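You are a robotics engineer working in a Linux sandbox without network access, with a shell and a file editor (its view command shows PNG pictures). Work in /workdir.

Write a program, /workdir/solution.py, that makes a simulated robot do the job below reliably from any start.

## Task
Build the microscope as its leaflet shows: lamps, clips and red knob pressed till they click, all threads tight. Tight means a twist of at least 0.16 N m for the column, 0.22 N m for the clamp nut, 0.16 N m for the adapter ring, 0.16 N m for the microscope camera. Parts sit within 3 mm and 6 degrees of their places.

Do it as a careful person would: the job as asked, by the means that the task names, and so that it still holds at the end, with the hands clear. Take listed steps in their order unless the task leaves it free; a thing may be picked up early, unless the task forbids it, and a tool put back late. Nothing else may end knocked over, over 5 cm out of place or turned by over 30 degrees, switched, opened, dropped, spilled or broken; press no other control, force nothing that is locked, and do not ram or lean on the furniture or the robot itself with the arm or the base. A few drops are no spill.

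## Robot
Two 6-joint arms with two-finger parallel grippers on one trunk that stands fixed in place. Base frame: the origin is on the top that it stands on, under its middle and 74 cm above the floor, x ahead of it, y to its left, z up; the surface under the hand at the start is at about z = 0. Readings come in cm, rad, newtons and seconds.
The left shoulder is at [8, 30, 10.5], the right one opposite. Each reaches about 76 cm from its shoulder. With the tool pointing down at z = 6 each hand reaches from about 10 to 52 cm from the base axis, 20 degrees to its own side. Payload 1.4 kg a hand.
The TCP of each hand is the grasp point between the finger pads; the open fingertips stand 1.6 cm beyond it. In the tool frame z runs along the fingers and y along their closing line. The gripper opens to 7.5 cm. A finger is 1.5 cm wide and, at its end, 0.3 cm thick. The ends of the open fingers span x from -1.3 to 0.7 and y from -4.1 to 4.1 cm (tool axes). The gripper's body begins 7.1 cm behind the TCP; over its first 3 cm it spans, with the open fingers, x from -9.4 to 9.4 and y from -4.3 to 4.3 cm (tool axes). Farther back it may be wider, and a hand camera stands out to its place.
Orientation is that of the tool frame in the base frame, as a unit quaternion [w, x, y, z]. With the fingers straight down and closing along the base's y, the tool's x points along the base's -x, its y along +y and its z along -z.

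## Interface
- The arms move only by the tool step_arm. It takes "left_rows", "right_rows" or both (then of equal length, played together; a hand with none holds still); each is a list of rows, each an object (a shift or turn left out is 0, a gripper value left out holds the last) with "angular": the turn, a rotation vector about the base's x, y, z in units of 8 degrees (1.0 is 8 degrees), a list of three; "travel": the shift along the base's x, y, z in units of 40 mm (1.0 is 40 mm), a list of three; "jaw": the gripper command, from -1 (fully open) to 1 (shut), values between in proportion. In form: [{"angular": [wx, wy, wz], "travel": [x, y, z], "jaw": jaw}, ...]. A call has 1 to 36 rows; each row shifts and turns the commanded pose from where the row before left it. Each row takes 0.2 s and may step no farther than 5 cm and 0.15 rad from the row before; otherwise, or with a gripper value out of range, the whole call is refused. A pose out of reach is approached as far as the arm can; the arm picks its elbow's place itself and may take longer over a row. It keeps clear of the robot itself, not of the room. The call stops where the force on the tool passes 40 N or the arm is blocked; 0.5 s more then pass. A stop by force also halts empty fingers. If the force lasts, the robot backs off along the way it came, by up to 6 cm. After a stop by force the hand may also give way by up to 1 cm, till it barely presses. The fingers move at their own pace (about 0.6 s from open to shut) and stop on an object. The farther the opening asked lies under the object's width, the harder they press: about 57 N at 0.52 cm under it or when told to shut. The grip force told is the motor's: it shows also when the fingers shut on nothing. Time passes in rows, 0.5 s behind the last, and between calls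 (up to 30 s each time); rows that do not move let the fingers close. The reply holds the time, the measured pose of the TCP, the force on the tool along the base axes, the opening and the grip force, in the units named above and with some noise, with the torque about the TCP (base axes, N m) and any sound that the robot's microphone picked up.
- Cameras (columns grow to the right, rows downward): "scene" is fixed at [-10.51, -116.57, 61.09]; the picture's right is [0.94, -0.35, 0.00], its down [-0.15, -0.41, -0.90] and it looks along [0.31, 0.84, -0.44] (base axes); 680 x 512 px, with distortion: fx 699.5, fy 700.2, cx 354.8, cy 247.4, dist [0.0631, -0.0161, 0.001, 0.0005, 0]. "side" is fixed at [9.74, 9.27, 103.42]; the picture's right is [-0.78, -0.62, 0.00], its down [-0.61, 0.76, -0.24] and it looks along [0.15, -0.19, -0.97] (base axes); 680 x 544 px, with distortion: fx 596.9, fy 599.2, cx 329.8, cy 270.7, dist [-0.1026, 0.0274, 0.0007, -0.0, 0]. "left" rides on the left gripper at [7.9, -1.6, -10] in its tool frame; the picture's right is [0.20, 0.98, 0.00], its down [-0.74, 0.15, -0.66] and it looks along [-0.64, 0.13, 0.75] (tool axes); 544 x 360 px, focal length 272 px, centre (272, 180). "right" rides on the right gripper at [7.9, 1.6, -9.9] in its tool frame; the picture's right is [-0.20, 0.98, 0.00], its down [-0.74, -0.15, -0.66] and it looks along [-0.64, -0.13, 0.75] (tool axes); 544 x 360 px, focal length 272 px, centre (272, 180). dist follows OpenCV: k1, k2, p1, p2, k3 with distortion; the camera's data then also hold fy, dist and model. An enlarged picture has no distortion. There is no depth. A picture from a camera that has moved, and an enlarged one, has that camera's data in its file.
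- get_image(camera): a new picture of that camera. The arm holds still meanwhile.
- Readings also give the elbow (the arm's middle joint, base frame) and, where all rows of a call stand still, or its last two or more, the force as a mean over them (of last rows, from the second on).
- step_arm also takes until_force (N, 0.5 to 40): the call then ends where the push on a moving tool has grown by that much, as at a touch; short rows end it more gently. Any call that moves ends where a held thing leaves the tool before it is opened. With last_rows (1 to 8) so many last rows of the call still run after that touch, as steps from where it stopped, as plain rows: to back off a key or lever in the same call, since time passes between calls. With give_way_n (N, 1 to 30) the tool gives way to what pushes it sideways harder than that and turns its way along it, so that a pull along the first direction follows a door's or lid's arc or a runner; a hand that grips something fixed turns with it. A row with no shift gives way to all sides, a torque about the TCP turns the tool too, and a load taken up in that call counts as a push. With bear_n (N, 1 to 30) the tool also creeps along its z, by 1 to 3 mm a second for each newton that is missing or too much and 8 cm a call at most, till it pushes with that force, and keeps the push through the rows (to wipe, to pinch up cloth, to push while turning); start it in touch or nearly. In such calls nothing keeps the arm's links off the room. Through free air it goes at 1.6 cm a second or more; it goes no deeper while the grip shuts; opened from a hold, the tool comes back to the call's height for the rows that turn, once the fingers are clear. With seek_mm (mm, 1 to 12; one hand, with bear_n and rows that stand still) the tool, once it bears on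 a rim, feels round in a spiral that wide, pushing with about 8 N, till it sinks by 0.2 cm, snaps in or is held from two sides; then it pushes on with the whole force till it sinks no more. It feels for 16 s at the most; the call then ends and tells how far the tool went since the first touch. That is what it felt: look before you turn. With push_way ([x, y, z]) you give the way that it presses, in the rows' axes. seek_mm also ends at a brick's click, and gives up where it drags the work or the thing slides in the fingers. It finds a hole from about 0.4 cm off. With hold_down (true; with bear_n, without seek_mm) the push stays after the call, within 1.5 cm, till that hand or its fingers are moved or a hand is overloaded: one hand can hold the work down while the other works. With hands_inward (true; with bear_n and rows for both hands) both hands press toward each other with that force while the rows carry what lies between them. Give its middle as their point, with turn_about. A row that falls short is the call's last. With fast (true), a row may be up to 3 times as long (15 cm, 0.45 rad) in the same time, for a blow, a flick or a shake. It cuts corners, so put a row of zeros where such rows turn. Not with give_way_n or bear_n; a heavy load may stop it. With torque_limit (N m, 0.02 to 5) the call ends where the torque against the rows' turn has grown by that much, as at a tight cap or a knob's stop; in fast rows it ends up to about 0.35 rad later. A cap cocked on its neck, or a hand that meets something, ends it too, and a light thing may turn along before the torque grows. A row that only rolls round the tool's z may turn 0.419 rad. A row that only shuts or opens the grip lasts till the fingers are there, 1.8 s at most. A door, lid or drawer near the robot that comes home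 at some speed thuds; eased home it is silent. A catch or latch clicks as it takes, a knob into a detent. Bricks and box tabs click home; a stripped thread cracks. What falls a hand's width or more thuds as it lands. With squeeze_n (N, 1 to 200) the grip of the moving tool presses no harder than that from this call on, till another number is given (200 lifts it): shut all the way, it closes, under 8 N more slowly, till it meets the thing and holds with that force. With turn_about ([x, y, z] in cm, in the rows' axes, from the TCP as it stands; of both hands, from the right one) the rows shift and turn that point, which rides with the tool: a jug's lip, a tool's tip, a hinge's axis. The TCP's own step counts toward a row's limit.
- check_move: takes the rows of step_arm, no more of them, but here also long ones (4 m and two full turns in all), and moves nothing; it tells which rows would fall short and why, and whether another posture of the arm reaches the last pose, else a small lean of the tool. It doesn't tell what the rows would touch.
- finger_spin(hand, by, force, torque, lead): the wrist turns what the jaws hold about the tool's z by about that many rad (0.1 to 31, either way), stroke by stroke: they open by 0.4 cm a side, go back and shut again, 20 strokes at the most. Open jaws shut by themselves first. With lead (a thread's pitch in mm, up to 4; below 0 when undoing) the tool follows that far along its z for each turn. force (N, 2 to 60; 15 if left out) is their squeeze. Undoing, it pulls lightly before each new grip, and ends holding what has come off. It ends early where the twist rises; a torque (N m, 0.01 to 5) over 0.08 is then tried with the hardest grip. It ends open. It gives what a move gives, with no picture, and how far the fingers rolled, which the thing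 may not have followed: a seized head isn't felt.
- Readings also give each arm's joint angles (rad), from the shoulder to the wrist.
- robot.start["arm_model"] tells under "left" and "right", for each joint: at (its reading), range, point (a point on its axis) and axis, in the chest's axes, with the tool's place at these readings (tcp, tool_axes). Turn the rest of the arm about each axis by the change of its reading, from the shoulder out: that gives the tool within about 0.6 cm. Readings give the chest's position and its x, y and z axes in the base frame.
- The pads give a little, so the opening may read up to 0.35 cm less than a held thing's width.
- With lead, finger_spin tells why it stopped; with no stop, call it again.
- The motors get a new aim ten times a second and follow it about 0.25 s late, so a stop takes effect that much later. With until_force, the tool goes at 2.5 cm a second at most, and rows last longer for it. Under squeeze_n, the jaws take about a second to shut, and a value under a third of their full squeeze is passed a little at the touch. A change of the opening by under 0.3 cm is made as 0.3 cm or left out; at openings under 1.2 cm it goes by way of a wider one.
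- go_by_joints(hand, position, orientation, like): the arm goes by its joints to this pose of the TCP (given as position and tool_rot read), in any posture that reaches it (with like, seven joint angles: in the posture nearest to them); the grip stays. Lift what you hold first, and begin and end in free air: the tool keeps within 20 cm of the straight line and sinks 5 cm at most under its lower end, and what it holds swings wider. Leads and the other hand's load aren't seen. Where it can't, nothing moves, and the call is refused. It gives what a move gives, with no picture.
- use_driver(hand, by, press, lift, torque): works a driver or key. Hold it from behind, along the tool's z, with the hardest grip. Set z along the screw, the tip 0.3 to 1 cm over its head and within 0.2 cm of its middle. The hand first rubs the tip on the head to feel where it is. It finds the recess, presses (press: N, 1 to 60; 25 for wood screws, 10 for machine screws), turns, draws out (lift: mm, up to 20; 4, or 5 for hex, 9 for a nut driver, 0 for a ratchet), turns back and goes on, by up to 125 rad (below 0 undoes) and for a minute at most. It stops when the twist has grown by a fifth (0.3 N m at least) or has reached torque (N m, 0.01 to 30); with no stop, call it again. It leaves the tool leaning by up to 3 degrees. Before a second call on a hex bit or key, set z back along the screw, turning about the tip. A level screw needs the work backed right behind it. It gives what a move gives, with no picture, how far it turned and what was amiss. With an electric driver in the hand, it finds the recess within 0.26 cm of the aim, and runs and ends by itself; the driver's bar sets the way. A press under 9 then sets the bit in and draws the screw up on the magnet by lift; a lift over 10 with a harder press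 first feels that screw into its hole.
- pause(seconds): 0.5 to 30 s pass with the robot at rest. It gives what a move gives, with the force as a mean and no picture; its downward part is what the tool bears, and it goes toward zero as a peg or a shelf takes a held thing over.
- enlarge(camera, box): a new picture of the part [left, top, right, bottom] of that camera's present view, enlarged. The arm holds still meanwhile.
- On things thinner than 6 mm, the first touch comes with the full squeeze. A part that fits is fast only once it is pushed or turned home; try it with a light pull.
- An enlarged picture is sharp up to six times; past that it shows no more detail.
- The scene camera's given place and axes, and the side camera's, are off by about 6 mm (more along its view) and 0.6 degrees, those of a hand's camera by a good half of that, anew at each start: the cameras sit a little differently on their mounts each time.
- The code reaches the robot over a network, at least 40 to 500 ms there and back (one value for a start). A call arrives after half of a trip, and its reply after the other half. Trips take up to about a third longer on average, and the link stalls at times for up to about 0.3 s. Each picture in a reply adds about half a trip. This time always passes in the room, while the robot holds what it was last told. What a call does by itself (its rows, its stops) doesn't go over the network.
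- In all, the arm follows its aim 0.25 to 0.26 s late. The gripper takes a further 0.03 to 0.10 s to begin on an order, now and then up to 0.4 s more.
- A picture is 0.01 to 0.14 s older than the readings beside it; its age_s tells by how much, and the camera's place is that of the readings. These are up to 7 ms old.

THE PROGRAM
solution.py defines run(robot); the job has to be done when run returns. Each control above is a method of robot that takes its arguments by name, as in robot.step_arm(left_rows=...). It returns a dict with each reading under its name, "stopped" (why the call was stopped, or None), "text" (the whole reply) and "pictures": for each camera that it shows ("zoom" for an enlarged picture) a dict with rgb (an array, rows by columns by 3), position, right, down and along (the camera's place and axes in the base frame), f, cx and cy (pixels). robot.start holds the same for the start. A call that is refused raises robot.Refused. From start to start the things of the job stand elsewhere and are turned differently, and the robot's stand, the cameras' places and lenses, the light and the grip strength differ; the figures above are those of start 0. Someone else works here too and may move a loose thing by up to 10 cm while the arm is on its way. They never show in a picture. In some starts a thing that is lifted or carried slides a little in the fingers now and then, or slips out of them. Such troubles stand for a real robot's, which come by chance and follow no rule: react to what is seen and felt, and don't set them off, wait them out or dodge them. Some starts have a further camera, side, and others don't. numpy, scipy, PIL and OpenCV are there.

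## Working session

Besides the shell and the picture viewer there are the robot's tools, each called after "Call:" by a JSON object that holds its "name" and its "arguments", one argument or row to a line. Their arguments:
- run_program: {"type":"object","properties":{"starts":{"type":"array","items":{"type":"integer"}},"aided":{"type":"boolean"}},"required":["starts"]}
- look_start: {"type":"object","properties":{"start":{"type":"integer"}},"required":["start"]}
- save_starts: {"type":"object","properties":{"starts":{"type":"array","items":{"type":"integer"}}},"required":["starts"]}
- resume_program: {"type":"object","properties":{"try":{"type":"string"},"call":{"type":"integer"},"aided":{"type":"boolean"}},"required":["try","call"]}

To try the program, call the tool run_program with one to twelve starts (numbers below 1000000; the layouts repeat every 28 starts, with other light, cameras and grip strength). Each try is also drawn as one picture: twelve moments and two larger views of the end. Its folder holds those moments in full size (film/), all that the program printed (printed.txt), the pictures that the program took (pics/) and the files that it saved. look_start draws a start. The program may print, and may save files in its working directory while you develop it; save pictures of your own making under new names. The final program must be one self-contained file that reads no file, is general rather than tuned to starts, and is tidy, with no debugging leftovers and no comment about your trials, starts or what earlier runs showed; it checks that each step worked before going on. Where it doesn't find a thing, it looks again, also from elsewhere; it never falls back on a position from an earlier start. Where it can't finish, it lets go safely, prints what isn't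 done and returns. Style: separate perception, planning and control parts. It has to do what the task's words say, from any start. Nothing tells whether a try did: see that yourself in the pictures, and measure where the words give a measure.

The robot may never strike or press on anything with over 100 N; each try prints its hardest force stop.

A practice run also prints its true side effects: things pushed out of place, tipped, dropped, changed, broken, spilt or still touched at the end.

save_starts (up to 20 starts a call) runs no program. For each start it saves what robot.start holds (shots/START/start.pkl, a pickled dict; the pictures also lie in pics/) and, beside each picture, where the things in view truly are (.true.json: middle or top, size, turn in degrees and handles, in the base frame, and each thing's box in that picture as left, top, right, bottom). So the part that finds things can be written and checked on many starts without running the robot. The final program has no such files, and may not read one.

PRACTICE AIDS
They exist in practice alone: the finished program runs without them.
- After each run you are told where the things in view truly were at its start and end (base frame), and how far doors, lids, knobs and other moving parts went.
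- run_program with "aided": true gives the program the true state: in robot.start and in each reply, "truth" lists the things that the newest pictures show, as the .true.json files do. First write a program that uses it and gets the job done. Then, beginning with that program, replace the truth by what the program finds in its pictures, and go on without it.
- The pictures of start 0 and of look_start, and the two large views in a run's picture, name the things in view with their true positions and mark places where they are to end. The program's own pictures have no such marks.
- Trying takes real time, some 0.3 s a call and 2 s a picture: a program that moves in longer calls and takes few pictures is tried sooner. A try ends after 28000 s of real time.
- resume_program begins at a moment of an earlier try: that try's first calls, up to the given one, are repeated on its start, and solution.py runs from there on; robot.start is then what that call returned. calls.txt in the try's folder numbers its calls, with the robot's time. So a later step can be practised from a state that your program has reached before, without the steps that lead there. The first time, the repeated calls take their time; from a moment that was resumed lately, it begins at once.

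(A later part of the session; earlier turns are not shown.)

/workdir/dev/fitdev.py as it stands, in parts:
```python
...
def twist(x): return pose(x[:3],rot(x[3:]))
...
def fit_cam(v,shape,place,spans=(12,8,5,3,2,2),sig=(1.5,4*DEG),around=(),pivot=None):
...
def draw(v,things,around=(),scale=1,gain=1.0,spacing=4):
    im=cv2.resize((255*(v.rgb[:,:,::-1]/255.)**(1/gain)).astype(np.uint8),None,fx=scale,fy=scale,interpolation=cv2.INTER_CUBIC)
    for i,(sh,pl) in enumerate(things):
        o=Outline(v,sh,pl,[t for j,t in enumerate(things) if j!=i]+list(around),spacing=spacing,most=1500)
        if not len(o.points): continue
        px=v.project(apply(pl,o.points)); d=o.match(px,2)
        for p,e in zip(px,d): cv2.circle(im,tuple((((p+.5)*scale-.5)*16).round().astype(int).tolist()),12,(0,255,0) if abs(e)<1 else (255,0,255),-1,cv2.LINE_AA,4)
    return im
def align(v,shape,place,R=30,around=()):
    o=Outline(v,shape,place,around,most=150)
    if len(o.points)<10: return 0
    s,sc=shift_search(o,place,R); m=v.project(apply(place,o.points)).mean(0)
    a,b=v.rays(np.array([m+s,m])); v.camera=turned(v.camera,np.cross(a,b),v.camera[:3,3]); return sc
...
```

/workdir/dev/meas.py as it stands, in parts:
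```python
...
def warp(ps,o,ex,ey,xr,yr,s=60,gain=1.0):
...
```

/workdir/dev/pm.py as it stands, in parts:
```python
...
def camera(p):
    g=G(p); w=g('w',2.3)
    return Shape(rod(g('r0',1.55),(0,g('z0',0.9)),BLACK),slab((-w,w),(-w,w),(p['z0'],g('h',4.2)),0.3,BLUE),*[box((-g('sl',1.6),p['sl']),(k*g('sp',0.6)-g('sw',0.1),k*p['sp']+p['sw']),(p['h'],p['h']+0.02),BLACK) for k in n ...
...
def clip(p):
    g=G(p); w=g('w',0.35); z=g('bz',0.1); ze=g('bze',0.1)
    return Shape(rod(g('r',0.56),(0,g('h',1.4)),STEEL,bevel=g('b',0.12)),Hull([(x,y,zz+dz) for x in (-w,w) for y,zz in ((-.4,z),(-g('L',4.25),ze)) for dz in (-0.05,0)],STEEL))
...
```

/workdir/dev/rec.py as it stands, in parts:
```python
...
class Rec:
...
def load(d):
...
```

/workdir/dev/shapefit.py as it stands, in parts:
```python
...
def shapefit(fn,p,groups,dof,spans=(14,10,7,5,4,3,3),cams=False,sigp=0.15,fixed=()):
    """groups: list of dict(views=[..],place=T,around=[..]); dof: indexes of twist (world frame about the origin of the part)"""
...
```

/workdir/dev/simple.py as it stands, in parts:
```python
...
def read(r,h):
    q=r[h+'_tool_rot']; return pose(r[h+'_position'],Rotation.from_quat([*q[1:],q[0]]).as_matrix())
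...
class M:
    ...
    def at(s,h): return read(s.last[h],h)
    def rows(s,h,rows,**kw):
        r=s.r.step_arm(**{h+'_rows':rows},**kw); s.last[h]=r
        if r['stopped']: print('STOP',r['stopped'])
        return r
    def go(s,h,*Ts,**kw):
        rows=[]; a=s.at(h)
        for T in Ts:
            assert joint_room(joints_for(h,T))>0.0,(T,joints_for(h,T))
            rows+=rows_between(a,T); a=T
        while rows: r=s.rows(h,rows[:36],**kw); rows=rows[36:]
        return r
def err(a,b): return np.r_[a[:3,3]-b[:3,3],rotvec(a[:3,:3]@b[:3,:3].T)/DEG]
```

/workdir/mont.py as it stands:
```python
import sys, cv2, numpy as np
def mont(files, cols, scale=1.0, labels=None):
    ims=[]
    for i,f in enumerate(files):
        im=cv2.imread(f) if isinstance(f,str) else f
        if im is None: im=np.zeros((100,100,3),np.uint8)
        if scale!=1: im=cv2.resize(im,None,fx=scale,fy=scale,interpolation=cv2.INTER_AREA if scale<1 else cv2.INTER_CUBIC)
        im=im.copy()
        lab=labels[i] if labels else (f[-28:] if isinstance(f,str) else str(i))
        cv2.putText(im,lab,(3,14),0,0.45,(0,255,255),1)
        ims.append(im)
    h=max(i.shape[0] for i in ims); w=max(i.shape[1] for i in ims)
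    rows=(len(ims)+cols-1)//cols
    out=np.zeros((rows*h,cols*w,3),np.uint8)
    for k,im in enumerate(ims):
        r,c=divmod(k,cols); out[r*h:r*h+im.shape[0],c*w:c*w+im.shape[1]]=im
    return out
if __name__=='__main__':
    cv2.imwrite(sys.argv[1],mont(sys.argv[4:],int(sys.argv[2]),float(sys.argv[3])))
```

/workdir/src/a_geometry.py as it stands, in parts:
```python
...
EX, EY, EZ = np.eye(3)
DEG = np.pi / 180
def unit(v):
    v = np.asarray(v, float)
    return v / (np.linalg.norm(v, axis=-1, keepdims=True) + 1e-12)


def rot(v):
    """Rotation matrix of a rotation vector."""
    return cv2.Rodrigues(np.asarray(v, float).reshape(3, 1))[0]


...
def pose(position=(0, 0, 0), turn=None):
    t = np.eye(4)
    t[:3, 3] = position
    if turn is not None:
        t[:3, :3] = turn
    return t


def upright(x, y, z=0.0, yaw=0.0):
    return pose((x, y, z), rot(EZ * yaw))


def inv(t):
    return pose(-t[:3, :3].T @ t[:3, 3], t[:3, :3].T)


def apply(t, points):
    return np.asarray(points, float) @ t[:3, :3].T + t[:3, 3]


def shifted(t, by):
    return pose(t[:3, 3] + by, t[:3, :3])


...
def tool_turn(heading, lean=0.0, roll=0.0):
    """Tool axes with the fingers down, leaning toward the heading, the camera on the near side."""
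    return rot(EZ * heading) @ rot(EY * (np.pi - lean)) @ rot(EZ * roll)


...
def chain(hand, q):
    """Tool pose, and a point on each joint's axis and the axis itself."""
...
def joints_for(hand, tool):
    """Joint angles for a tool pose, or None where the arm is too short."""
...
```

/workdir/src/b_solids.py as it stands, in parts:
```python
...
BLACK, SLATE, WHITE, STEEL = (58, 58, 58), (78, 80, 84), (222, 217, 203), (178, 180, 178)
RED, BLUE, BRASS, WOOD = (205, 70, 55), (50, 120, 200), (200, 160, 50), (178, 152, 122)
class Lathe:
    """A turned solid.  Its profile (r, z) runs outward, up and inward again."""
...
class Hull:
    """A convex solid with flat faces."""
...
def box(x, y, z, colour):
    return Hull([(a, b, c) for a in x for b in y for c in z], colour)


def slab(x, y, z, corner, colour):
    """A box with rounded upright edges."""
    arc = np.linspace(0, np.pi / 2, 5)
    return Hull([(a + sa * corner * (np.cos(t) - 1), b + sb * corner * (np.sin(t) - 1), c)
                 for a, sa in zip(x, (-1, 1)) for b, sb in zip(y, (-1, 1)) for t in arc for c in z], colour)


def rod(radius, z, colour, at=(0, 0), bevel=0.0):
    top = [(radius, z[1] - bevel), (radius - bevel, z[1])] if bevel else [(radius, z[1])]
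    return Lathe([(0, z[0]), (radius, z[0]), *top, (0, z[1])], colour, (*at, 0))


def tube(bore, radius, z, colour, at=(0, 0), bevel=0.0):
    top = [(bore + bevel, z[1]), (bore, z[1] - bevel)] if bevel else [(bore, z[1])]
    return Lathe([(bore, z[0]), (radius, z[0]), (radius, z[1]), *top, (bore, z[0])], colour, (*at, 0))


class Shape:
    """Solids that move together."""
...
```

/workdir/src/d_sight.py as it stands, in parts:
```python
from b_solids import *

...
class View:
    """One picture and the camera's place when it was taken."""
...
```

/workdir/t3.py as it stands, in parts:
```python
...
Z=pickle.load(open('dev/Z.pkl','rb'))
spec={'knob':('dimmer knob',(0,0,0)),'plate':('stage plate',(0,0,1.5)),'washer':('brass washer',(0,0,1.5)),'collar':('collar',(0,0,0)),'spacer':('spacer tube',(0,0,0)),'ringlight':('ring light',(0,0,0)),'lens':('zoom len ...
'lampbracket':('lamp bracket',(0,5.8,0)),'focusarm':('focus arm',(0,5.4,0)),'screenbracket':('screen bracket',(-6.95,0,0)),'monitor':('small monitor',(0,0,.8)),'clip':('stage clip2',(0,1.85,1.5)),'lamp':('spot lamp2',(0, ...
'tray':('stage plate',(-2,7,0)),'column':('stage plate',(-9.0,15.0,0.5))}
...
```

View /workdir/v/a.png

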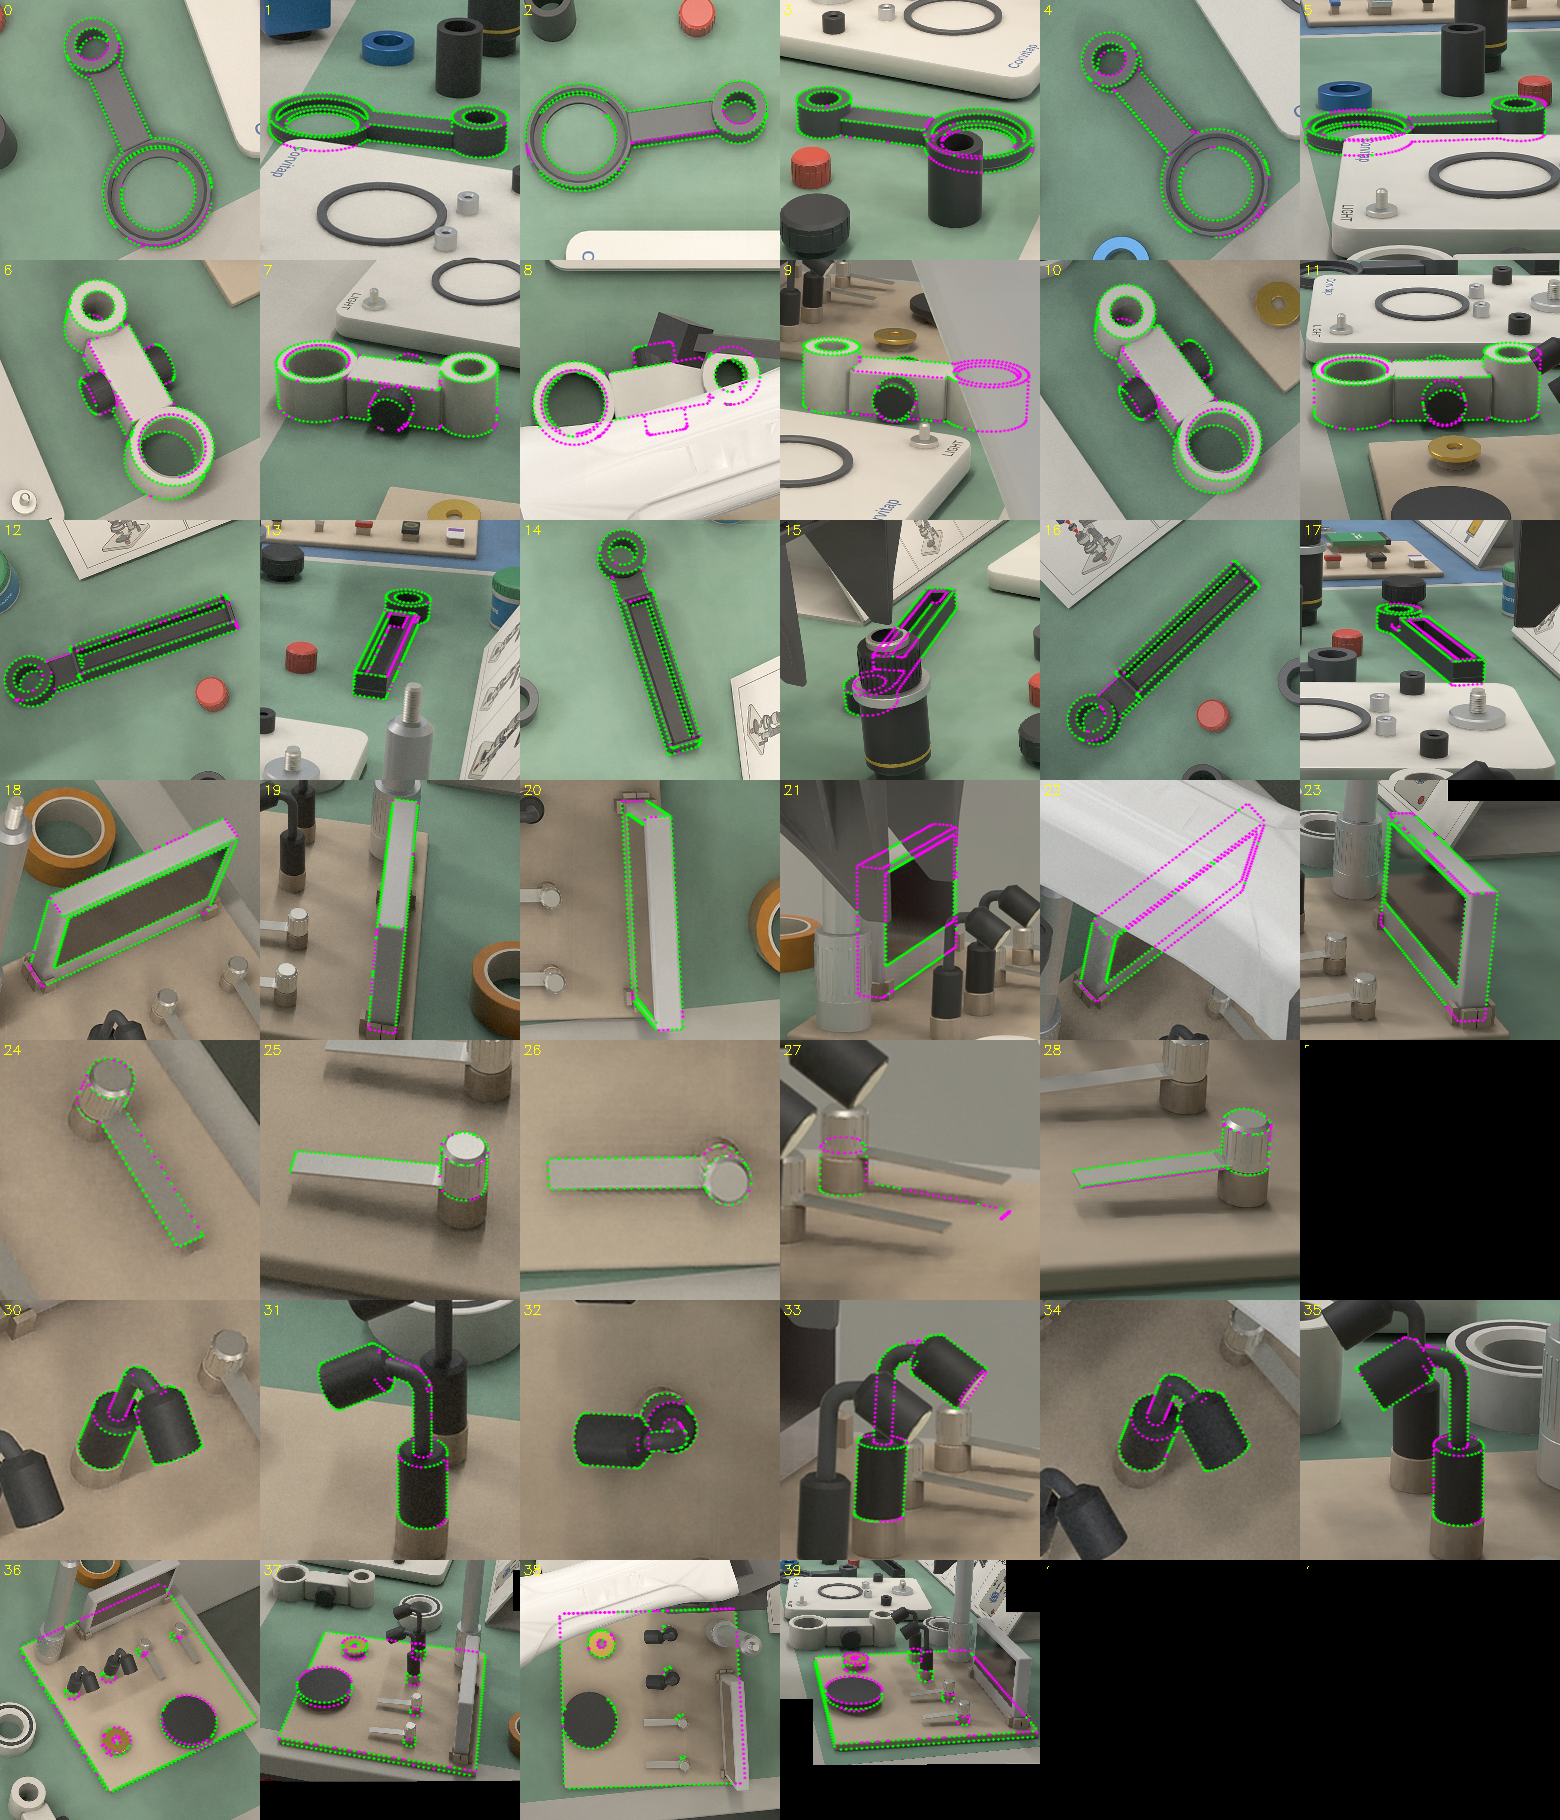

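```bash
cd /workdir; cat > src/c_kit.py <<'E'
from b_solids import *

# =====================================================================================
# The kit.  Each part's origin is where its main axis meets its seat; z is up, and
# seen from the front of the microscope x points right and y away.
# =====================================================================================

COLUMN_AT, STAGE_AT, KNOB_AT = (0.0, 7.5), (0.0, -2.5), (5.8, -8.5)
CLIPS_AT, LAMPS_AT = ((-2.2, 1.8), (2.2, 1.8)), ((-5.8, 4.2), (5.8, 4.2))
TRAY_LAMPS, TRAY_CLIPS = ((-7.25, 2.25), (-2.5, 2.25)), ((2.5, 3.25), (7.0, 3.25))
TRAY_WASHER, TRAY_PLATE, TRAY_MONITOR, TRAY_COLUMN = (-6.2, -5.4), (2.0, -7.0), (3.0, 8.4), (-7.2, 8.2)
ARM_LENGTH = 10.0


def strut(a, b, profile, colour):
    """A turned solid from point a to point b, both in the y-z plane."""
    way = np.subtract(b, a)
    return Lathe(profile, colour, a, rot(EX * np.arctan2(-way[1], way[2])))


def wire(a, b, radius, colour):
    length = np.linalg.norm(np.subtract(b, a))
    return strut(a, b, [(0, 0), (radius, 0), (radius, length), (0, length)], colour)


SHAPES = {
    "base": Shape(
        slab((-8, 8), (-11, 11), (0.4, 2.0), 1.35, WHITE),
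        tube(3.05, 3.6, (2.0, 2.33), SLATE, STAGE_AT, 0.11),
        rod(1.7, (2.0, 2.6), STEEL, COLUMN_AT, 0.05), rod(0.5, (2.6, 4.03), STEEL, COLUMN_AT, 0.1),
        rod(0.78, (2.0, 2.3), STEEL, KNOB_AT), rod(0.3, (2.3, 3.35), STEEL, KNOB_AT, 0.12),
        *[tube(0.33, 0.8, (2.0, 3.22), BLACK, at, 0.12) for at in LAMPS_AT],
        *[tube(0.22, 0.56, (2.0, 2.95), STEEL, at, 0.12) for at in CLIPS_AT]),
    "tray": Shape(
        slab((-9.5, 9.5), (-10, 10), (0, 0.6), 0.3, WOOD),
        *[tube(0.35, 0.8, (0.6, 1.9), WOOD, at) for at in TRAY_LAMPS],
        *[tube(0.25, 0.59, (0.6, 1.6), WOOD, at) for at in TRAY_CLIPS],
        rod(1.05, (0.6, 1.5), WOOD, TRAY_WASHER), rod(2.1, (0.6, 1.5), WOOD, TRAY_PLATE)),
    "knob": Shape(rod(1.11, (0, 1.67), RED, bevel=0.14)),
    "plate": Shape(rod(2.99, (0, 0.56), BLACK)),
    "clip": Shape(
        rod(0.57, (0, 1.25), STEEL, bevel=0.13), rod(0.2, (-0.7, 0), STEEL),
        Hull([(x, y, z + dz) for x in (-0.36, 0.36) for y, z in ((-0.4, 0.16), (-4.22, -0.17)) for dz in (-0.05, 0)],
             STEEL)),
    "lamp": Shape(
        rod(0.75, (0, 2.32), BLACK), rod(0.3, (-1.0, 0), BRASS), rod(0.27, (2.32, 4.65), BLACK),
        wire((0, 0, 4.65), (0, -0.28, 5.05), 0.27, BLACK), wire((0, -0.28, 5.05), (0, -1.04, 5.34), 0.27, BLACK),
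        Lathe([(0, 0), (0.5, 0), (0.75, 0.25), (0.75, 1.95), (0, 1.95)], BLACK, (0, -1.04, 5.34),
              rot(EX * 120.1 * DEG), paint={3: WHITE})),
    "column": Shape(Lathe([(0, 0), (1.41, 0), (1.41, 4.97), (1.0, 4.97), (1.0, 18.0), (0.77, 18.27), (0.39, 18.27),
                           (0.39, 19.88), (0.29, 19.98), (0, 19.98)], STEEL)),
    "collar": Shape(tube(1.05, 1.78, (0, 1.18), BLUE)),
    "lamp bracket": Shape(
        tube(1.04, 1.7, (0, 1.96), SLATE), box((-1.0, 1.0), (-6.8, -1.4), (0, 1.12), SLATE),
        Lathe([(2.28, 0), (3.3, 0), (3.3, 0.95), (3.0, 0.95), (2.86, 0.78), (2.86, 0.28), (2.28, 0.28), (2.28, 0)],
              SLATE, (0, -ARM_LENGTH, 0))),
    "spacer": Shape(tube(1.04, 1.5, (0, 4.47), BLACK)),
    "ring light": Shape(Lathe([(1.5, 0), (2.8, 0), (2.8, 2.19), (2.5, 2.19), (2.1, 2.19), (1.8, 2.19), (1.5, 1.88),
                               (1.5, 0)], WHITE, paint={3: BLACK})),
    "focus arm": Shape(
        tube(1.04, 1.8, (0, 3.96), WHITE), box((-1.48, 1.48), (-7.75, -1.55), (0, 2.93), WHITE),
        tube(1.94, 2.6, (0, 2.96), WHITE, (0, -ARM_LENGTH), 0.17),
        *[Lathe([(0, 1.48), (1.31, 1.48), (1.31, 2.65), (1.16, 2.8), (0, 2.8)], BLACK, (0, -4.5, 1.48),
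                rot(EY * s * np.pi / 2)) for s in (-1, 1)]),
    "screen bracket": Shape(
        tube(1.04, 1.7, (0, 1.56), BLACK), box((1.3, 15.43), (-1.15, 1.15), (0, 0.66), BLACK),
        *[box((3.5, 15.43), y, (0.66, 1.76), BLACK) for y in ((-1.15, -0.74), (0.74, 1.15))],
        *[box(x, (-1.15, 1.15), (0.66, 1.76), BLACK) for x in ((3.5, 3.92), (15.02, 15.43))]),
    "washer": Shape(tube(0.45, 1.5, (0, 0.28), BRASS)),
    "nut": Shape(Lathe([(0, 0), (1.19, 0), (1.19, 0.8), (1.8, 0.8), (1.8, 2.08), (1.6, 2.28), (0, 2.28)], BLACK)),
    "lens": Shape(Lathe([(0, 0), (1.5, 0), (1.5, 1.0), (1.9, 1.42), (1.9, 1.86), (1.9, 2.08), (1.9, 5.97), (2.2, 5.97),
                         (2.2, 6.48), (1.71, 6.48), (1.71, 8.89), (1.21, 8.89), (1.21, 9.34), (1.09, 9.46),
                         (0.9, 9.46), (0, 9.46)], BLACK,
                        paint={4: BRASS, 6: STEEL, 7: STEEL, 8: STEEL, 11: STEEL, 12: STEEL, 13: STEEL})),
    "adapter": Shape(Lathe([(0, 0), (1.8, 0), (1.8, 1.78), (1.21, 1.78), (1.21, 2.23), (1.09, 2.35), (0.9, 2.35),
                            (0, 2.35)], STEEL, paint={6: BLACK})),
    "camera": Shape(
        rod(1.58, (0, 0.95), BLACK), slab((-2.32, 2.32), (-2.32, 2.32), (0.95, 4.18), 0.3, BLUE),
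        *[box((-1.7, 1.7), (0.6 * k - 0.11, 0.6 * k + 0.11), (4.18, 4.2), BLACK) for k in np.arange(-2.5, 3)]),
    "monitor": Shape(box((-5.45, 5.45), (-0.7, 0.7), (0, 7.15), STEEL),
                     box((-4.98, 4.98), (-0.72, -0.7), (1.75, 6.75), BLACK)),
}
E
sed -i 's/^from b_solids import \*/from c_kit import */' src/d_sight.py
cat > t4.py <<'E'
import sys,time,pickle; sys.path.insert(0,'dev')
from fitdev import *
d='runs/006_start2'; L=load(d); pl=upright(33.8,-8.3,0,-91*DEG); sh=SHAPES['base']
fing=Shape(*[Hull([(x,s*y,z) for x,y,z in [(-1.3,3.7,1.7),(.8,3.7,1.7),(-1.3,4.2,1.7),(.8,4.2,1.7),(-8,3.7,-7),(-1,3.7,-7),(-8,7.5,-7),(-1,7.5,-7)]],BLACK) for s in(-1,1)],box((-9,-1),(-9,9),(-12,-6.5),BLACK))
ims=[]; D=[]
for i,e in enumerate(L):
    if e[1]=='get_image':
        r=L[i-1][3]; v=View(pic(e[3]['pictures']['left'])); T=read(r,'left'); v.hidden_by=[(fing,T)]
        sc=align(v,sh,pl,40); a=fit_cam(v,sh,pl); print(i,round(sc,2),round(a[0],2),round(a[1],2),err(v.camera,v.told),err(v.camera@inv(v.told)@T,T)[:3],(inv(T)@v.told)[:3,3],r['left_joint angles']-np.insert(joints_for('left',T),2,0))
        ims.append(draw(v,[(sh,pl)])); D.append((T,v.told,v.camera,a[0],L[i-2]))
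pickle.dump(D,open('dev/D.pkl','wb'))
cv2.imwrite('v/a.png',mont(ims,6,.55))
E
python3 t4.py
```

```text
81 0.15 0.84 0.21 [-0.507 -0.015  0.22   1.005  1.232 -0.849] [-0.624  0.017  0.129] [  7.944  -1.699 -10.063] [-0.001 -0.     0.     0.002 -0.001 -0.001  0.   ]
85 0.12 0.89 0.19 [ 0.375  1.026  0.048  1.637  0.047 -0.616] [ 0.25   1.196 -0.272] [ 7.794 -1.673 -9.995] [ 0.    -0.002  0.     0.003 -0.003  0.001 -0.   ]
88 0.16 0.91 0.14 [-0.383  0.837  0.095  1.585  0.506 -0.833] [-0.555  0.867 -0.213] [  7.799  -1.734 -10.036] [ 0.001  0.001  0.    -0.003  0.002  0.001  0.   ]
91 0.16 0.9 0.14 [-0.411  0.397  0.034  1.815  1.214 -0.699] [-0.533  0.449 -0.191] [  7.907  -1.713 -10.057] [ 0.    -0.002  0.     0.002 -0.002  0.    -0.   ]
94 0.14 0.86 0.18 [-0.607  0.184  0.082  1.327  1.218 -1.023] [-0.703  0.168 -0.061] [  7.902  -1.698 -10.043] [-0.001  0.001  0.    -0.001  0.003 -0.    -0.   ]
98 0.16 0.93 0.2 [-0.408  0.818  0.144  1.577  0.614 -0.833] [-0.575  0.866 -0.137] [  7.83   -1.711 -10.028] [ 0.001 -0.     0.    -0.    -0.    -0.     0.001]
101 0.12 0.84 0.2 [-0.377  0.84  -0.277  2.15   0.616 -0.755] [-0.472  0.809 -0.574] [  7.863  -1.733 -10.04 ] [-0.001 -0.001  0.     0.002 -0.002  0.     0.001]
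104 0.13 0.89 0.28 [-0.31   0.718  0.239  1.348  0.848 -0.967] [-0.515  0.771 -0.001] [  7.861  -1.726 -10.055] [-0.001 -0.002  0.     0.001 -0.001  0.001  0.001]
107 0.14 0.88 0.19 [-0.168  0.81  -0.141  2.22   0.383 -0.583] [-0.282  0.913 -0.507] [  7.84   -1.705 -10.043] [-0.001 -0.001  0.     0.001 -0.     0.001 -0.   ]
111 0.15 0.84 0.14 [-0.355  0.926 -0.062  1.573  0.466 -0.874] [-0.518  0.932 -0.353] [  7.806  -1.701 -10.027] [ 0.001 -0.     0.    -0.     0.001  0.002  0.   ]
114 0.17 0.92 0.15 [-0.48   0.398  0.139  1.447  1.23  -0.673] [-0.628  0.451 -0.082] [  7.876  -1.731 -10.073] [ 0.001  0.001  0.    -0.003  0.002  0.     0.002]
117 0.3 1.0 0.05 [-0.084 -0.061 -0.143  1.797  2.702 -0.41 ] [-0.238 -0.011 -0.484] [  7.907  -1.723 -10.077] [ 0.     0.001  0.    -0.001  0.001  0.001  0.001]
120 0.12 0.86 0.24 [-0.445  0.573 -0.069  1.924  1.26  -0.505] [-0.552  0.622 -0.356] [  7.868  -1.7   -10.066] [ 0.001 -0.     0.    -0.001 -0.     0.    -0.   ]
124 0.11 0.82 0.25 [-0.022  1.062 -0.354  1.777 -0.072 -0.547] [-0.11   1.115 -0.649] [ 7.797 -1.712 -9.991] [ 0.     0.001  0.    -0.001  0.001 -0.    -0.001]
127 0.14 0.9 0.2 [-0.57   0.025  0.06   1.351  1.411 -0.931] [-0.668  0.042 -0.057] [  7.912  -1.731 -10.052] [ 0.001 -0.001  0.     0.001 -0.001  0.002  0.001]
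130 0.16 0.9 0.13 [-0.311  0.335  0.098  1.615  1.159 -0.666] [-0.45   0.426 -0.079] [  7.918  -1.747 -10.051] [-0.001  0.     0.     0.001 -0.001 -0.001  0.002]
133 0.13 0.85 0.21 [-0.713  0.328 -0.052  1.601  1.316 -0.733] [-0.794  0.308 -0.267] [  7.882  -1.713 -10.062] [ 0.001 -0.002  0.     0.003 -0.003 -0.     0.001]
137 0.12 0.81 0.25 [-0.092  1.086 -0.195  1.838  0.103 -0.716] [-0.237  1.126 -0.563] [  7.795  -1.657 -10.006] [ 0.    -0.     0.     0.001  0.002  0.     0.   ]
140 0.15 0.92 0.15 [-0.694  0.552 -0.2    1.878  0.742 -0.91 ] [-0.786  0.509 -0.426] [  7.866  -1.731 -10.036] [ 0.    -0.001  0.     0.002 -0.002 -0.001  0.   ]
143 0.14 0.94 0.16 [-0.338  0.54   0.012  1.822  0.92  -0.785] [-0.463  0.606 -0.201] [  7.879  -1.767 -10.054] [ 0.     0.003  0.    -0.004  0.003  0.001  0.001]
146 0.14 0.86 0.14 [-0.717 -0.028 -0.257  1.718  1.352 -0.973] [-0.724 -0.072 -0.33 ] [  7.909  -1.71  -10.056] [ 0.001 -0.002  0.     0.005 -0.003  0.001  0.002]
150 0.16 0.91 0.13 [-0.489  0.207  0.279  1.155  1.191 -0.849] [-0.641  0.247  0.127] [  7.902  -1.703 -10.065] [-0.001  0.002  0.    -0.003  0.003 -0.001 -0.001]
153 0.13 0.88 0.23 [-0.159  1.008  0.077  1.489  0.411 -0.84 ] [-0.348  1.075 -0.225] [  7.819  -1.71  -10.021] [ 0.    -0.     0.     0.001  0.001  0.    -0.001]
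156 0.12 0.88 0.21 [-0.566  0.744 -0.212  2.069  1.005 -0.688] [-0.646  0.705 -0.506] [  7.809  -1.72  -10.026] [0.001 0.001 0.    0.    0.    0.003 0.   ]
```

```bash
cd /workdir; cat > t5.py <<'E'
import sys,time,pickle; sys.path.insert(0,'dev')
from fitdev import *
from scipy.optimize import least_squares
D=[d for i,d in enumerate(pickle.load(open('dev/D.pkl','rb'))) if i!=11]
h='left'
X0=inv(D[0][0])@D[0][1]
def grav(q):
    T,P,A=chain(h,q)
    coms=[(1,(P[1]+P[2])/2,1.2),(2,(P[2]+P[3])/2,1.0),(3,P[3],0.45),(4,P[4],0.4),(5,P[4]+5*T[:3,2],0.6)]
    return np.array([sum(A[j]@np.cross(c-P[j],-m*9.81*EZ)/100 for k,c,m in coms if k>=j) for j in range(6)])
for basis in ('tool','cam'):
  Q=[joints_for(h,d[0] if basis=='tool' else d[1]@inv(X0)) for d in D]; Gv=[grav(q) for q in Q]
  dq=[np.sign(Q[i]-Q[i-1]) for i in range(len(Q))]
  for name,use in [('mount+world',(0,0,0,0)),('+offs',(1,0,0,0)),('+grav',(1,1,0,0)),('+gain',(1,0,1,0)),('+grav+gain',(1,1,1,0)),('+grav+back',(1,1,0,1)),('all',(1,1,1,1))]:
    def res(x,pr=True):
        o=[]
        for q,g,d,s in zip(Q,Gv,D,dq):
            qq=q+use[0]*x[12:18]+use[1]*x[18:24]*g+use[2]*x[24:30]*(q-Q[0])+use[3]*x[30:36]*s
            C=twist(x[:6])@chain(h,qq)[0]@X0@twist(x[6:12]); o.append(err(C,d[2]))
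        o=np.array(o)
        return np.r_[(o*[1,1,1,.35,.35,.35]).ravel()/0.03,x[:6]/[1,1,.02,.001,.001,.01],x[6:12]/[.3,.3,.3,.006,.006,.006],x[12:]/0.05] if pr else o
    s=least_squares(res,np.zeros(36)); x=s.x
    print(basis,name,res(x,False).std(0))
    if basis=='cam' and name in('+offs','+grav','all'): print('   mount',x[6:9],x[9:12]/DEG,'\n   off',x[12:18]/DEG,'grav',x[18:24]/DEG,'\n   gain',x[24:30],'back',x[30:]/DEG)
print(np.array(Q).std(0),np.array(Gv).mean(0),np.array(Gv).std(0))
E
python3 t5.py
```

```text
tool mount+world [0.102 0.06  0.068 0.187 0.131 0.149]
tool +offs [0.086 0.039 0.053 0.108 0.087 0.138]
tool +grav [0.084 0.035 0.046 0.091 0.093 0.14 ]
tool +gain [0.072 0.039 0.046 0.106 0.09  0.105]
tool +grav+gain [0.069 0.041 0.043 0.089 0.09  0.106]
tool +grav+back [0.052 0.04  0.04  0.089 0.091 0.086]
tool all [0.05  0.041 0.037 0.086 0.092 0.083]
cam mount+world [0.106 0.064 0.067 0.175 0.137 0.145]
cam +offs [0.09  0.042 0.053 0.095 0.086 0.13 ]
   mount [-0.036 -0.07  -0.787] [0.404 0.072 0.118] 
   off [-0.564 -0.04   0.913  0.415 -0.18  -1.424] grav [0. 0. 0. 0. 0. 0.] 
   gain [0. 0. 0. 0. 0. 0.] back [0. 0. 0. 0. 0. 0.]
cam +grav [0.087 0.038 0.043 0.074 0.091 0.131]
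   mount [-0.03  -0.154 -0.7  ] [0.224 0.06  0.105] 
   off [-0.56  -0.708 -0.631  0.656 -0.159 -1.413] grav [-0.     0.064  0.288  0.217  2.129  0.   ] 
   gain [0. 0. 0. 0. 0. 0.] back [0. 0. 0. 0. 0. 0.]
cam +gain [0.076 0.041 0.045 0.094 0.083 0.106]
cam +grav+gain [0.071 0.042 0.041 0.074 0.086 0.108]
cam +grav+back [0.052 0.041 0.037 0.08  0.086 0.08 ]
cam all [0.049 0.042 0.036 0.078 0.086 0.076]
   mount [-0.06  -0.096 -0.736] [0.248 0.073 0.127] 
   off [-0.576  0.635 -1.874  0.713 -0.29  -1.396] grav [ 0.    -0.011  0.391  0.723  0.191  0.   ] 
   gain [ 0.     0.01   0.005  0.011 -0.006  0.001] back [-0.121 -0.027  0.001 -0.01  -0.03  -0.033]
[0.093 0.136 0.221 0.249 0.228 0.557] [ 0.     9.053  5.124  0.355 -0.038 -0.   ] [0.    0.846 0.176 0.161 0.061 0.   ]
```

```bash
cd /workdir; cat > solution.py <<'E'
import sys, time
sys.path.insert(0,'/workdir/dev')
from simple import *
def proj(p,X):
    Rm=np.array([p['right'],p['down'],p['along']]); c=Rm@(np.array(X)-p['position']); x,y=c[:2]/c[2]
    d=p.get('dist',np.zeros(5)); r2=x*x+y*y; k=1+d[0]*r2+d[1]*r2*r2
    return np.array([p['f']*x*k+p['cx'],p.get('fy',p['f'])*y*k+p['cy']])
def run(robot):
    robot=Rec(robot); m=M(robot); h='left'; p=robot.start['pictures']['scene']
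    def shot(jaws=(-1,)):
        for j in jaws:
            m.rows(h,[{'jaw':j}]); m.last[h]=robot.pause(seconds=0.5); T=m.at(h)
            c=proj(p,apply(T,(-1,0,-8))); w=330*np.array([1,512/680]); lo=np.clip(c-w/2,0,(680,512)-w)
            robot.enlarge(camera='scene',box=[int(a) for a in (*lo,*(lo+w))])
            robot.get_image(camera=h)
    m.go(h,shifted(m.at(h),[0,0,3]),pose((38,24,17),tool_turn(0,12*DEG)),pose((33,3,15),tool_turn(-.7,5*DEG)))
    for a in (-2.4,-1.3+0.0,-0.5,0.27,1.0):
        m.go(h,pose((34,0,12),tool_turn(a,0))); shot((-1,))
    m.go(h,pose((34,0,12),tool_turn(0.27,0))); shot((1,0.5,0,-.5,-1))
    m.go(h,pose((34,0,12),tool_turn(-1.3,0))); shot((1,0,-1))
    m.go(h,pose((36,-2,10),tool_turn(-.3,0)))
    for j in (-1,0,0.6,1):
        m.rows(h,[{'jaw':j}]); m.last[h]=robot.pause(seconds=0.5); robot.enlarge(camera=h,box=[150,100,380,252])
E
```

```text
(no output)
```

Call:
{"name": "run_program", "arguments": {
  "starts": [6]
}}

```text
start 6: the program crashed; ended at 12 s after 6 calls; force stops 0; side effects: none; picture: runs/008_start6/film.png
truly, at the start (base frame, cm): microscope base middle [34.8, -6.7, 2.0], turned -96.0 degrees; stage plate middle [30.4, -40.0, 1.8], turned -94.0 degrees; collar middle [14.9, 5.5, 0.6], turned -64.0 degrees; lamp bracket middle [30.2, 8.6, 1.0], turned -87.0 degrees; ring light middle [43.8, -21.5, 1.1], turned -111.0 degrees; spacer tube middle [25.0, 16.4, 2.3], turned -72.0 degrees; focus arm middle [28.8, -22.0, 2.0], turned -86.0 degrees; screen bracket middle [46.3, 12.7, 0.9], turned -79.0 degrees; brass washer middle [32.6, -32.0, 1.7], turned -94.0 degrees; zoom lens middle [38.5, 26.7, 4.8], turned -72.0 degrees; small monitor middle [45.7, -42.1, 4.4], turned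 -94.0 degrees; stage clip middle [38.7, -41.1, 1.9], turned -94.0 degrees; spot lamp middle [38.9, -31.4, 4.4], turned -94.0 degrees; stage clip middle [38.4, -45.6, 1.9], turned -94.0 degrees; spot lamp middle [38.6, -36.1, 4.4], turned -94.0 degrees; dimmer knob middle [34.0, 15.4, 0.9], turned -104.0 degrees
truly, at the end (base frame, cm): microscope base middle [34.8, -6.7, 2.0], turned -96.0 degrees; stage plate middle [30.4, -40.0, 1.8], turned -94.0 degrees; collar middle [14.9, 5.5, 0.6], turned -64.0 degrees; lamp bracket middle [30.2, 8.6, 1.0], turned -87.0 degrees; ring light middle [43.8, -21.5, 1.1], turned -111.0 degrees; spacer tube middle [25.0, 16.4, 2.3], turned -72.0 degrees; focus arm middle [28.8, -22.0, 2.0], turned -86.0 degrees; screen bracket middle [46.3, 12.7, 0.9], turned -79.0 degrees; brass washer middle [32.6, -32.0, 1.7], turned -94.0 degrees; zoom lens middle [38.5, 26.7, 4.8], turned -72.0 degrees; small monitor middle [45.7, -42.1, 4.4], turned -94.0 degrees; stage clip middle [38.7, -41.1, 1.9], turned -94.0 degrees; spot lamp middle [38.9, -31.4, 4.4], turned -94.0 degrees; stage clip middle [38.4, -45.6, 1.9], turned -94.0 degrees; spot lamp middle [38.6, -36.1, 4.4], turned -94.0 degrees; dimmer knob middle [34.0, 15.4, 0.9], turned -104.0 degrees
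Traceback (most recent call last):
  File "solution.py", line 18, in run
    m.go(h,pose((34,0,12),tool_turn(a,0))); shot((-1,))
    ~~~~^^^^^^^^^^^^^^^^^^^^^^^^^^^^^^^^^^
  File "/workdir/dev/simple.py", line 24, in go
    assert joint_room(joints_for(h,T))>0.0,(T,joints_for(h,T))
           ^^^^^^^^^^^^^^^^^^^^^^^^^^^^^^^
AssertionError: (array([[-0.267,  0.964,  0.   , 34.   ],
       [ 0.964,  0.267, -0.   ,  0.   ],
       [-0.   ,  0.   , -1.   , 12.   ],
       [ 0.   ,  0.   ,  0.   ,  1.   ]]), array([ 0.865,  0.789,  0.744,  1.609,  1.571, -0.435]))
```

```bash
cd /workdir; cat > t1.py <<'E'
import sys; sys.path.insert(0,'dev')
from meas import *
import glob
d=sorted(glob.glob('runs/*'))[-1]; L=load(d); ims=[]; im2=[]
for i,e in enumerate(L):
    if e[1]=='enlarge':
        r=L[i-1][3]; T=read(r,'left'); p=pic(e[3]['pictures']['zoom']); print(i,r['left_finger_gap'],end='; ')
        if e[2]['camera']=='scene':
            v=unit(T[:3,3]-p['position']); a=T[:3,0] if abs(T[:3,0]@v)<abs(T[:3,1]@v) else T[:3,1]
            ims.append(warp([p],T[:3,3],a,-T[:3,2],(-12,12),(-3,24),19,2.2))
        else: im2.append((255*(p['rgb'][:,:,::-1]/255.)**.6).astype(np.uint8))
cv2.imwrite('v/a.png',mont([ims[k] for k in (0,1,2,3,4,5,7,10)],4)); cv2.imwrite('v/b.png',mont(im2,2))
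E
python3 t1.py
```

```text
5 7.49; Traceback (most recent call last):
  File "/workdir/t1.py", line 12, in <module>
    cv2.imwrite('v/a.png',mont([ims[k] for k in (0,1,2,3,4,5,7,10)],4)); cv2.imwrite('v/b.png',mont(im2,2))
                                ~~~^^^
IndexError: list index out of range
```

View /workdir/v/a.png

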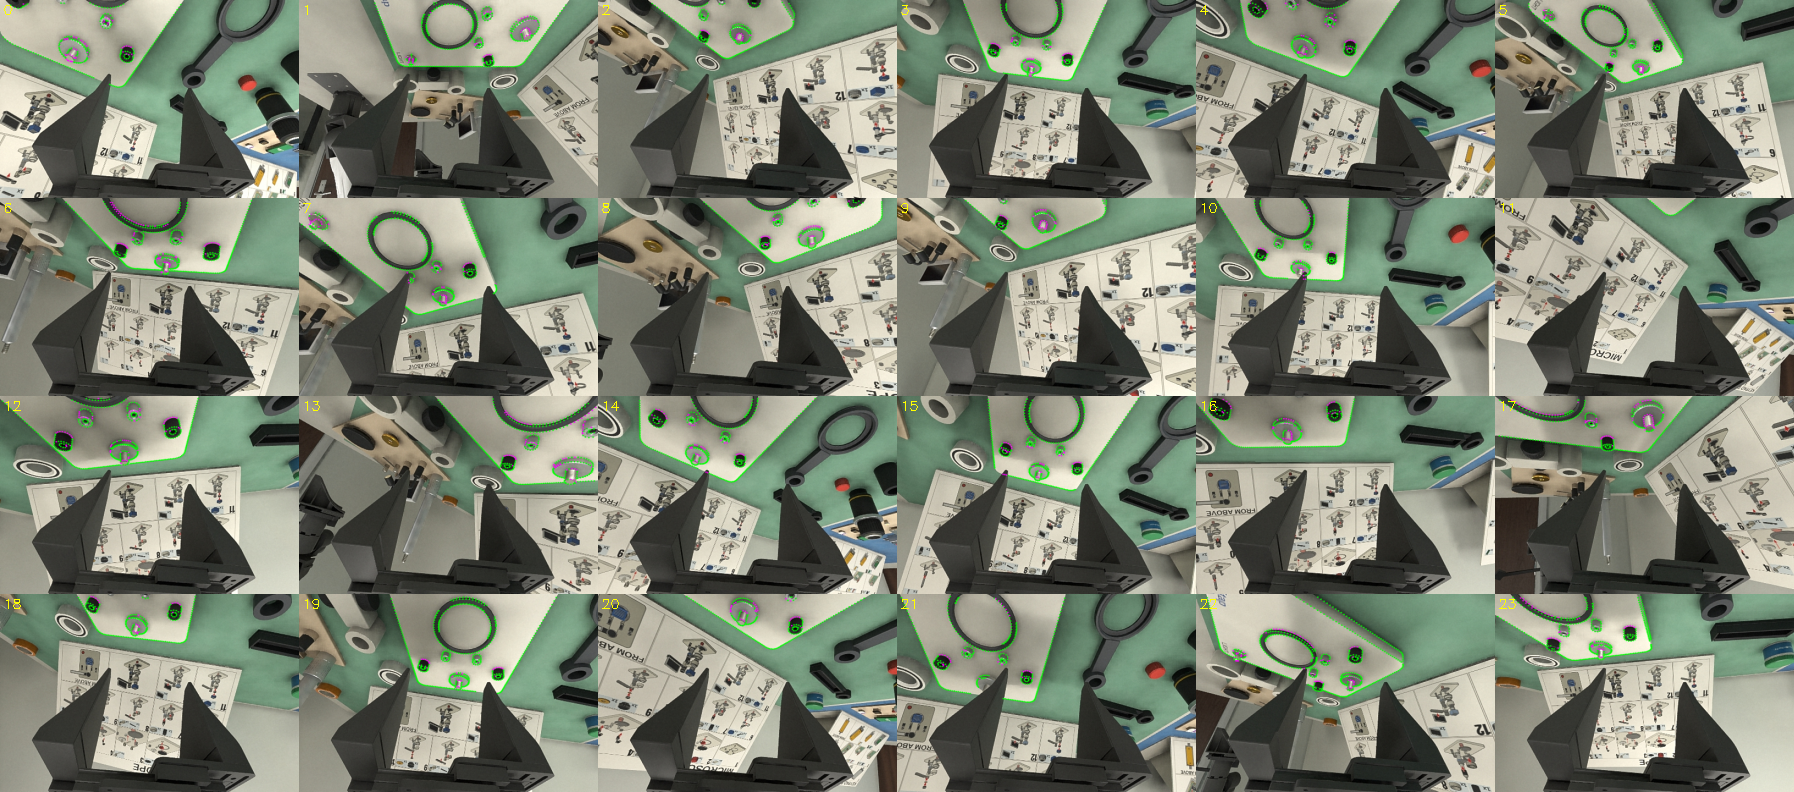

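View /workdir/v/b.png

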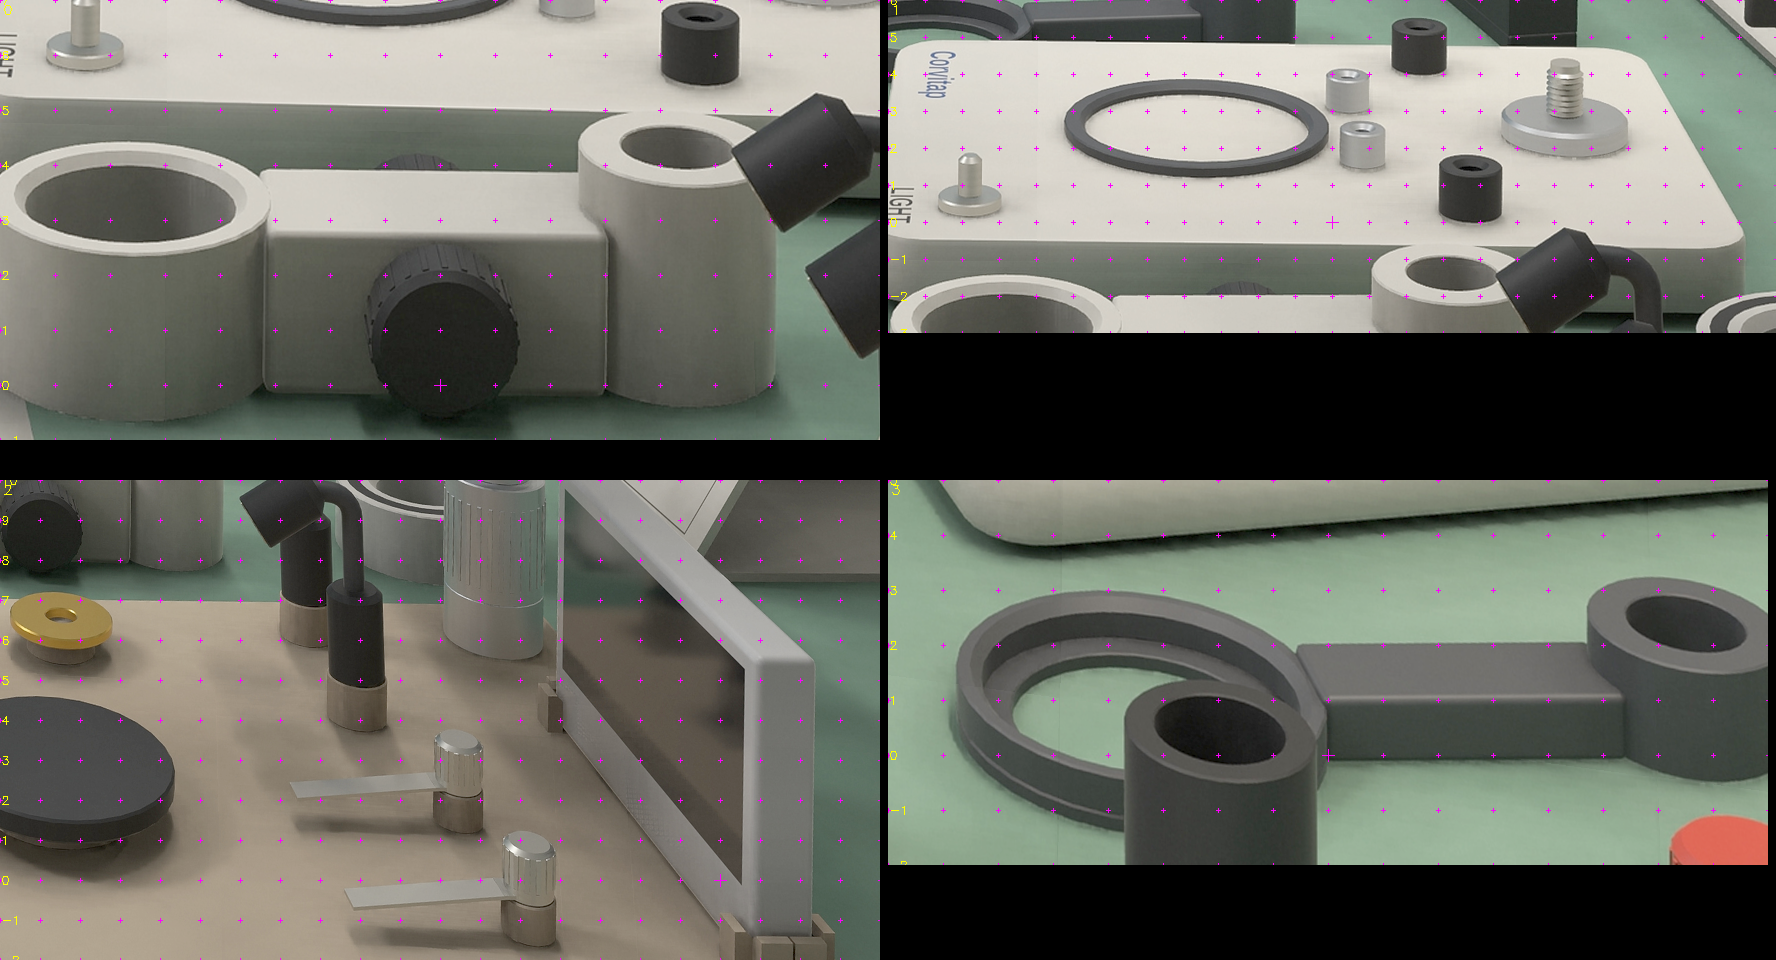

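```bash
cd /workdir; sed -i 's/(34,0,12)/(32,10,11.5)/g; s/pose((33,3,15),tool_turn(-.7,5\*DEG))/pose((32,10,15),tool_turn(-.7,10*DEG))/; s/(36,-2,10)/(33,-2,8)/' solution.py
```

```text
(no output)
```

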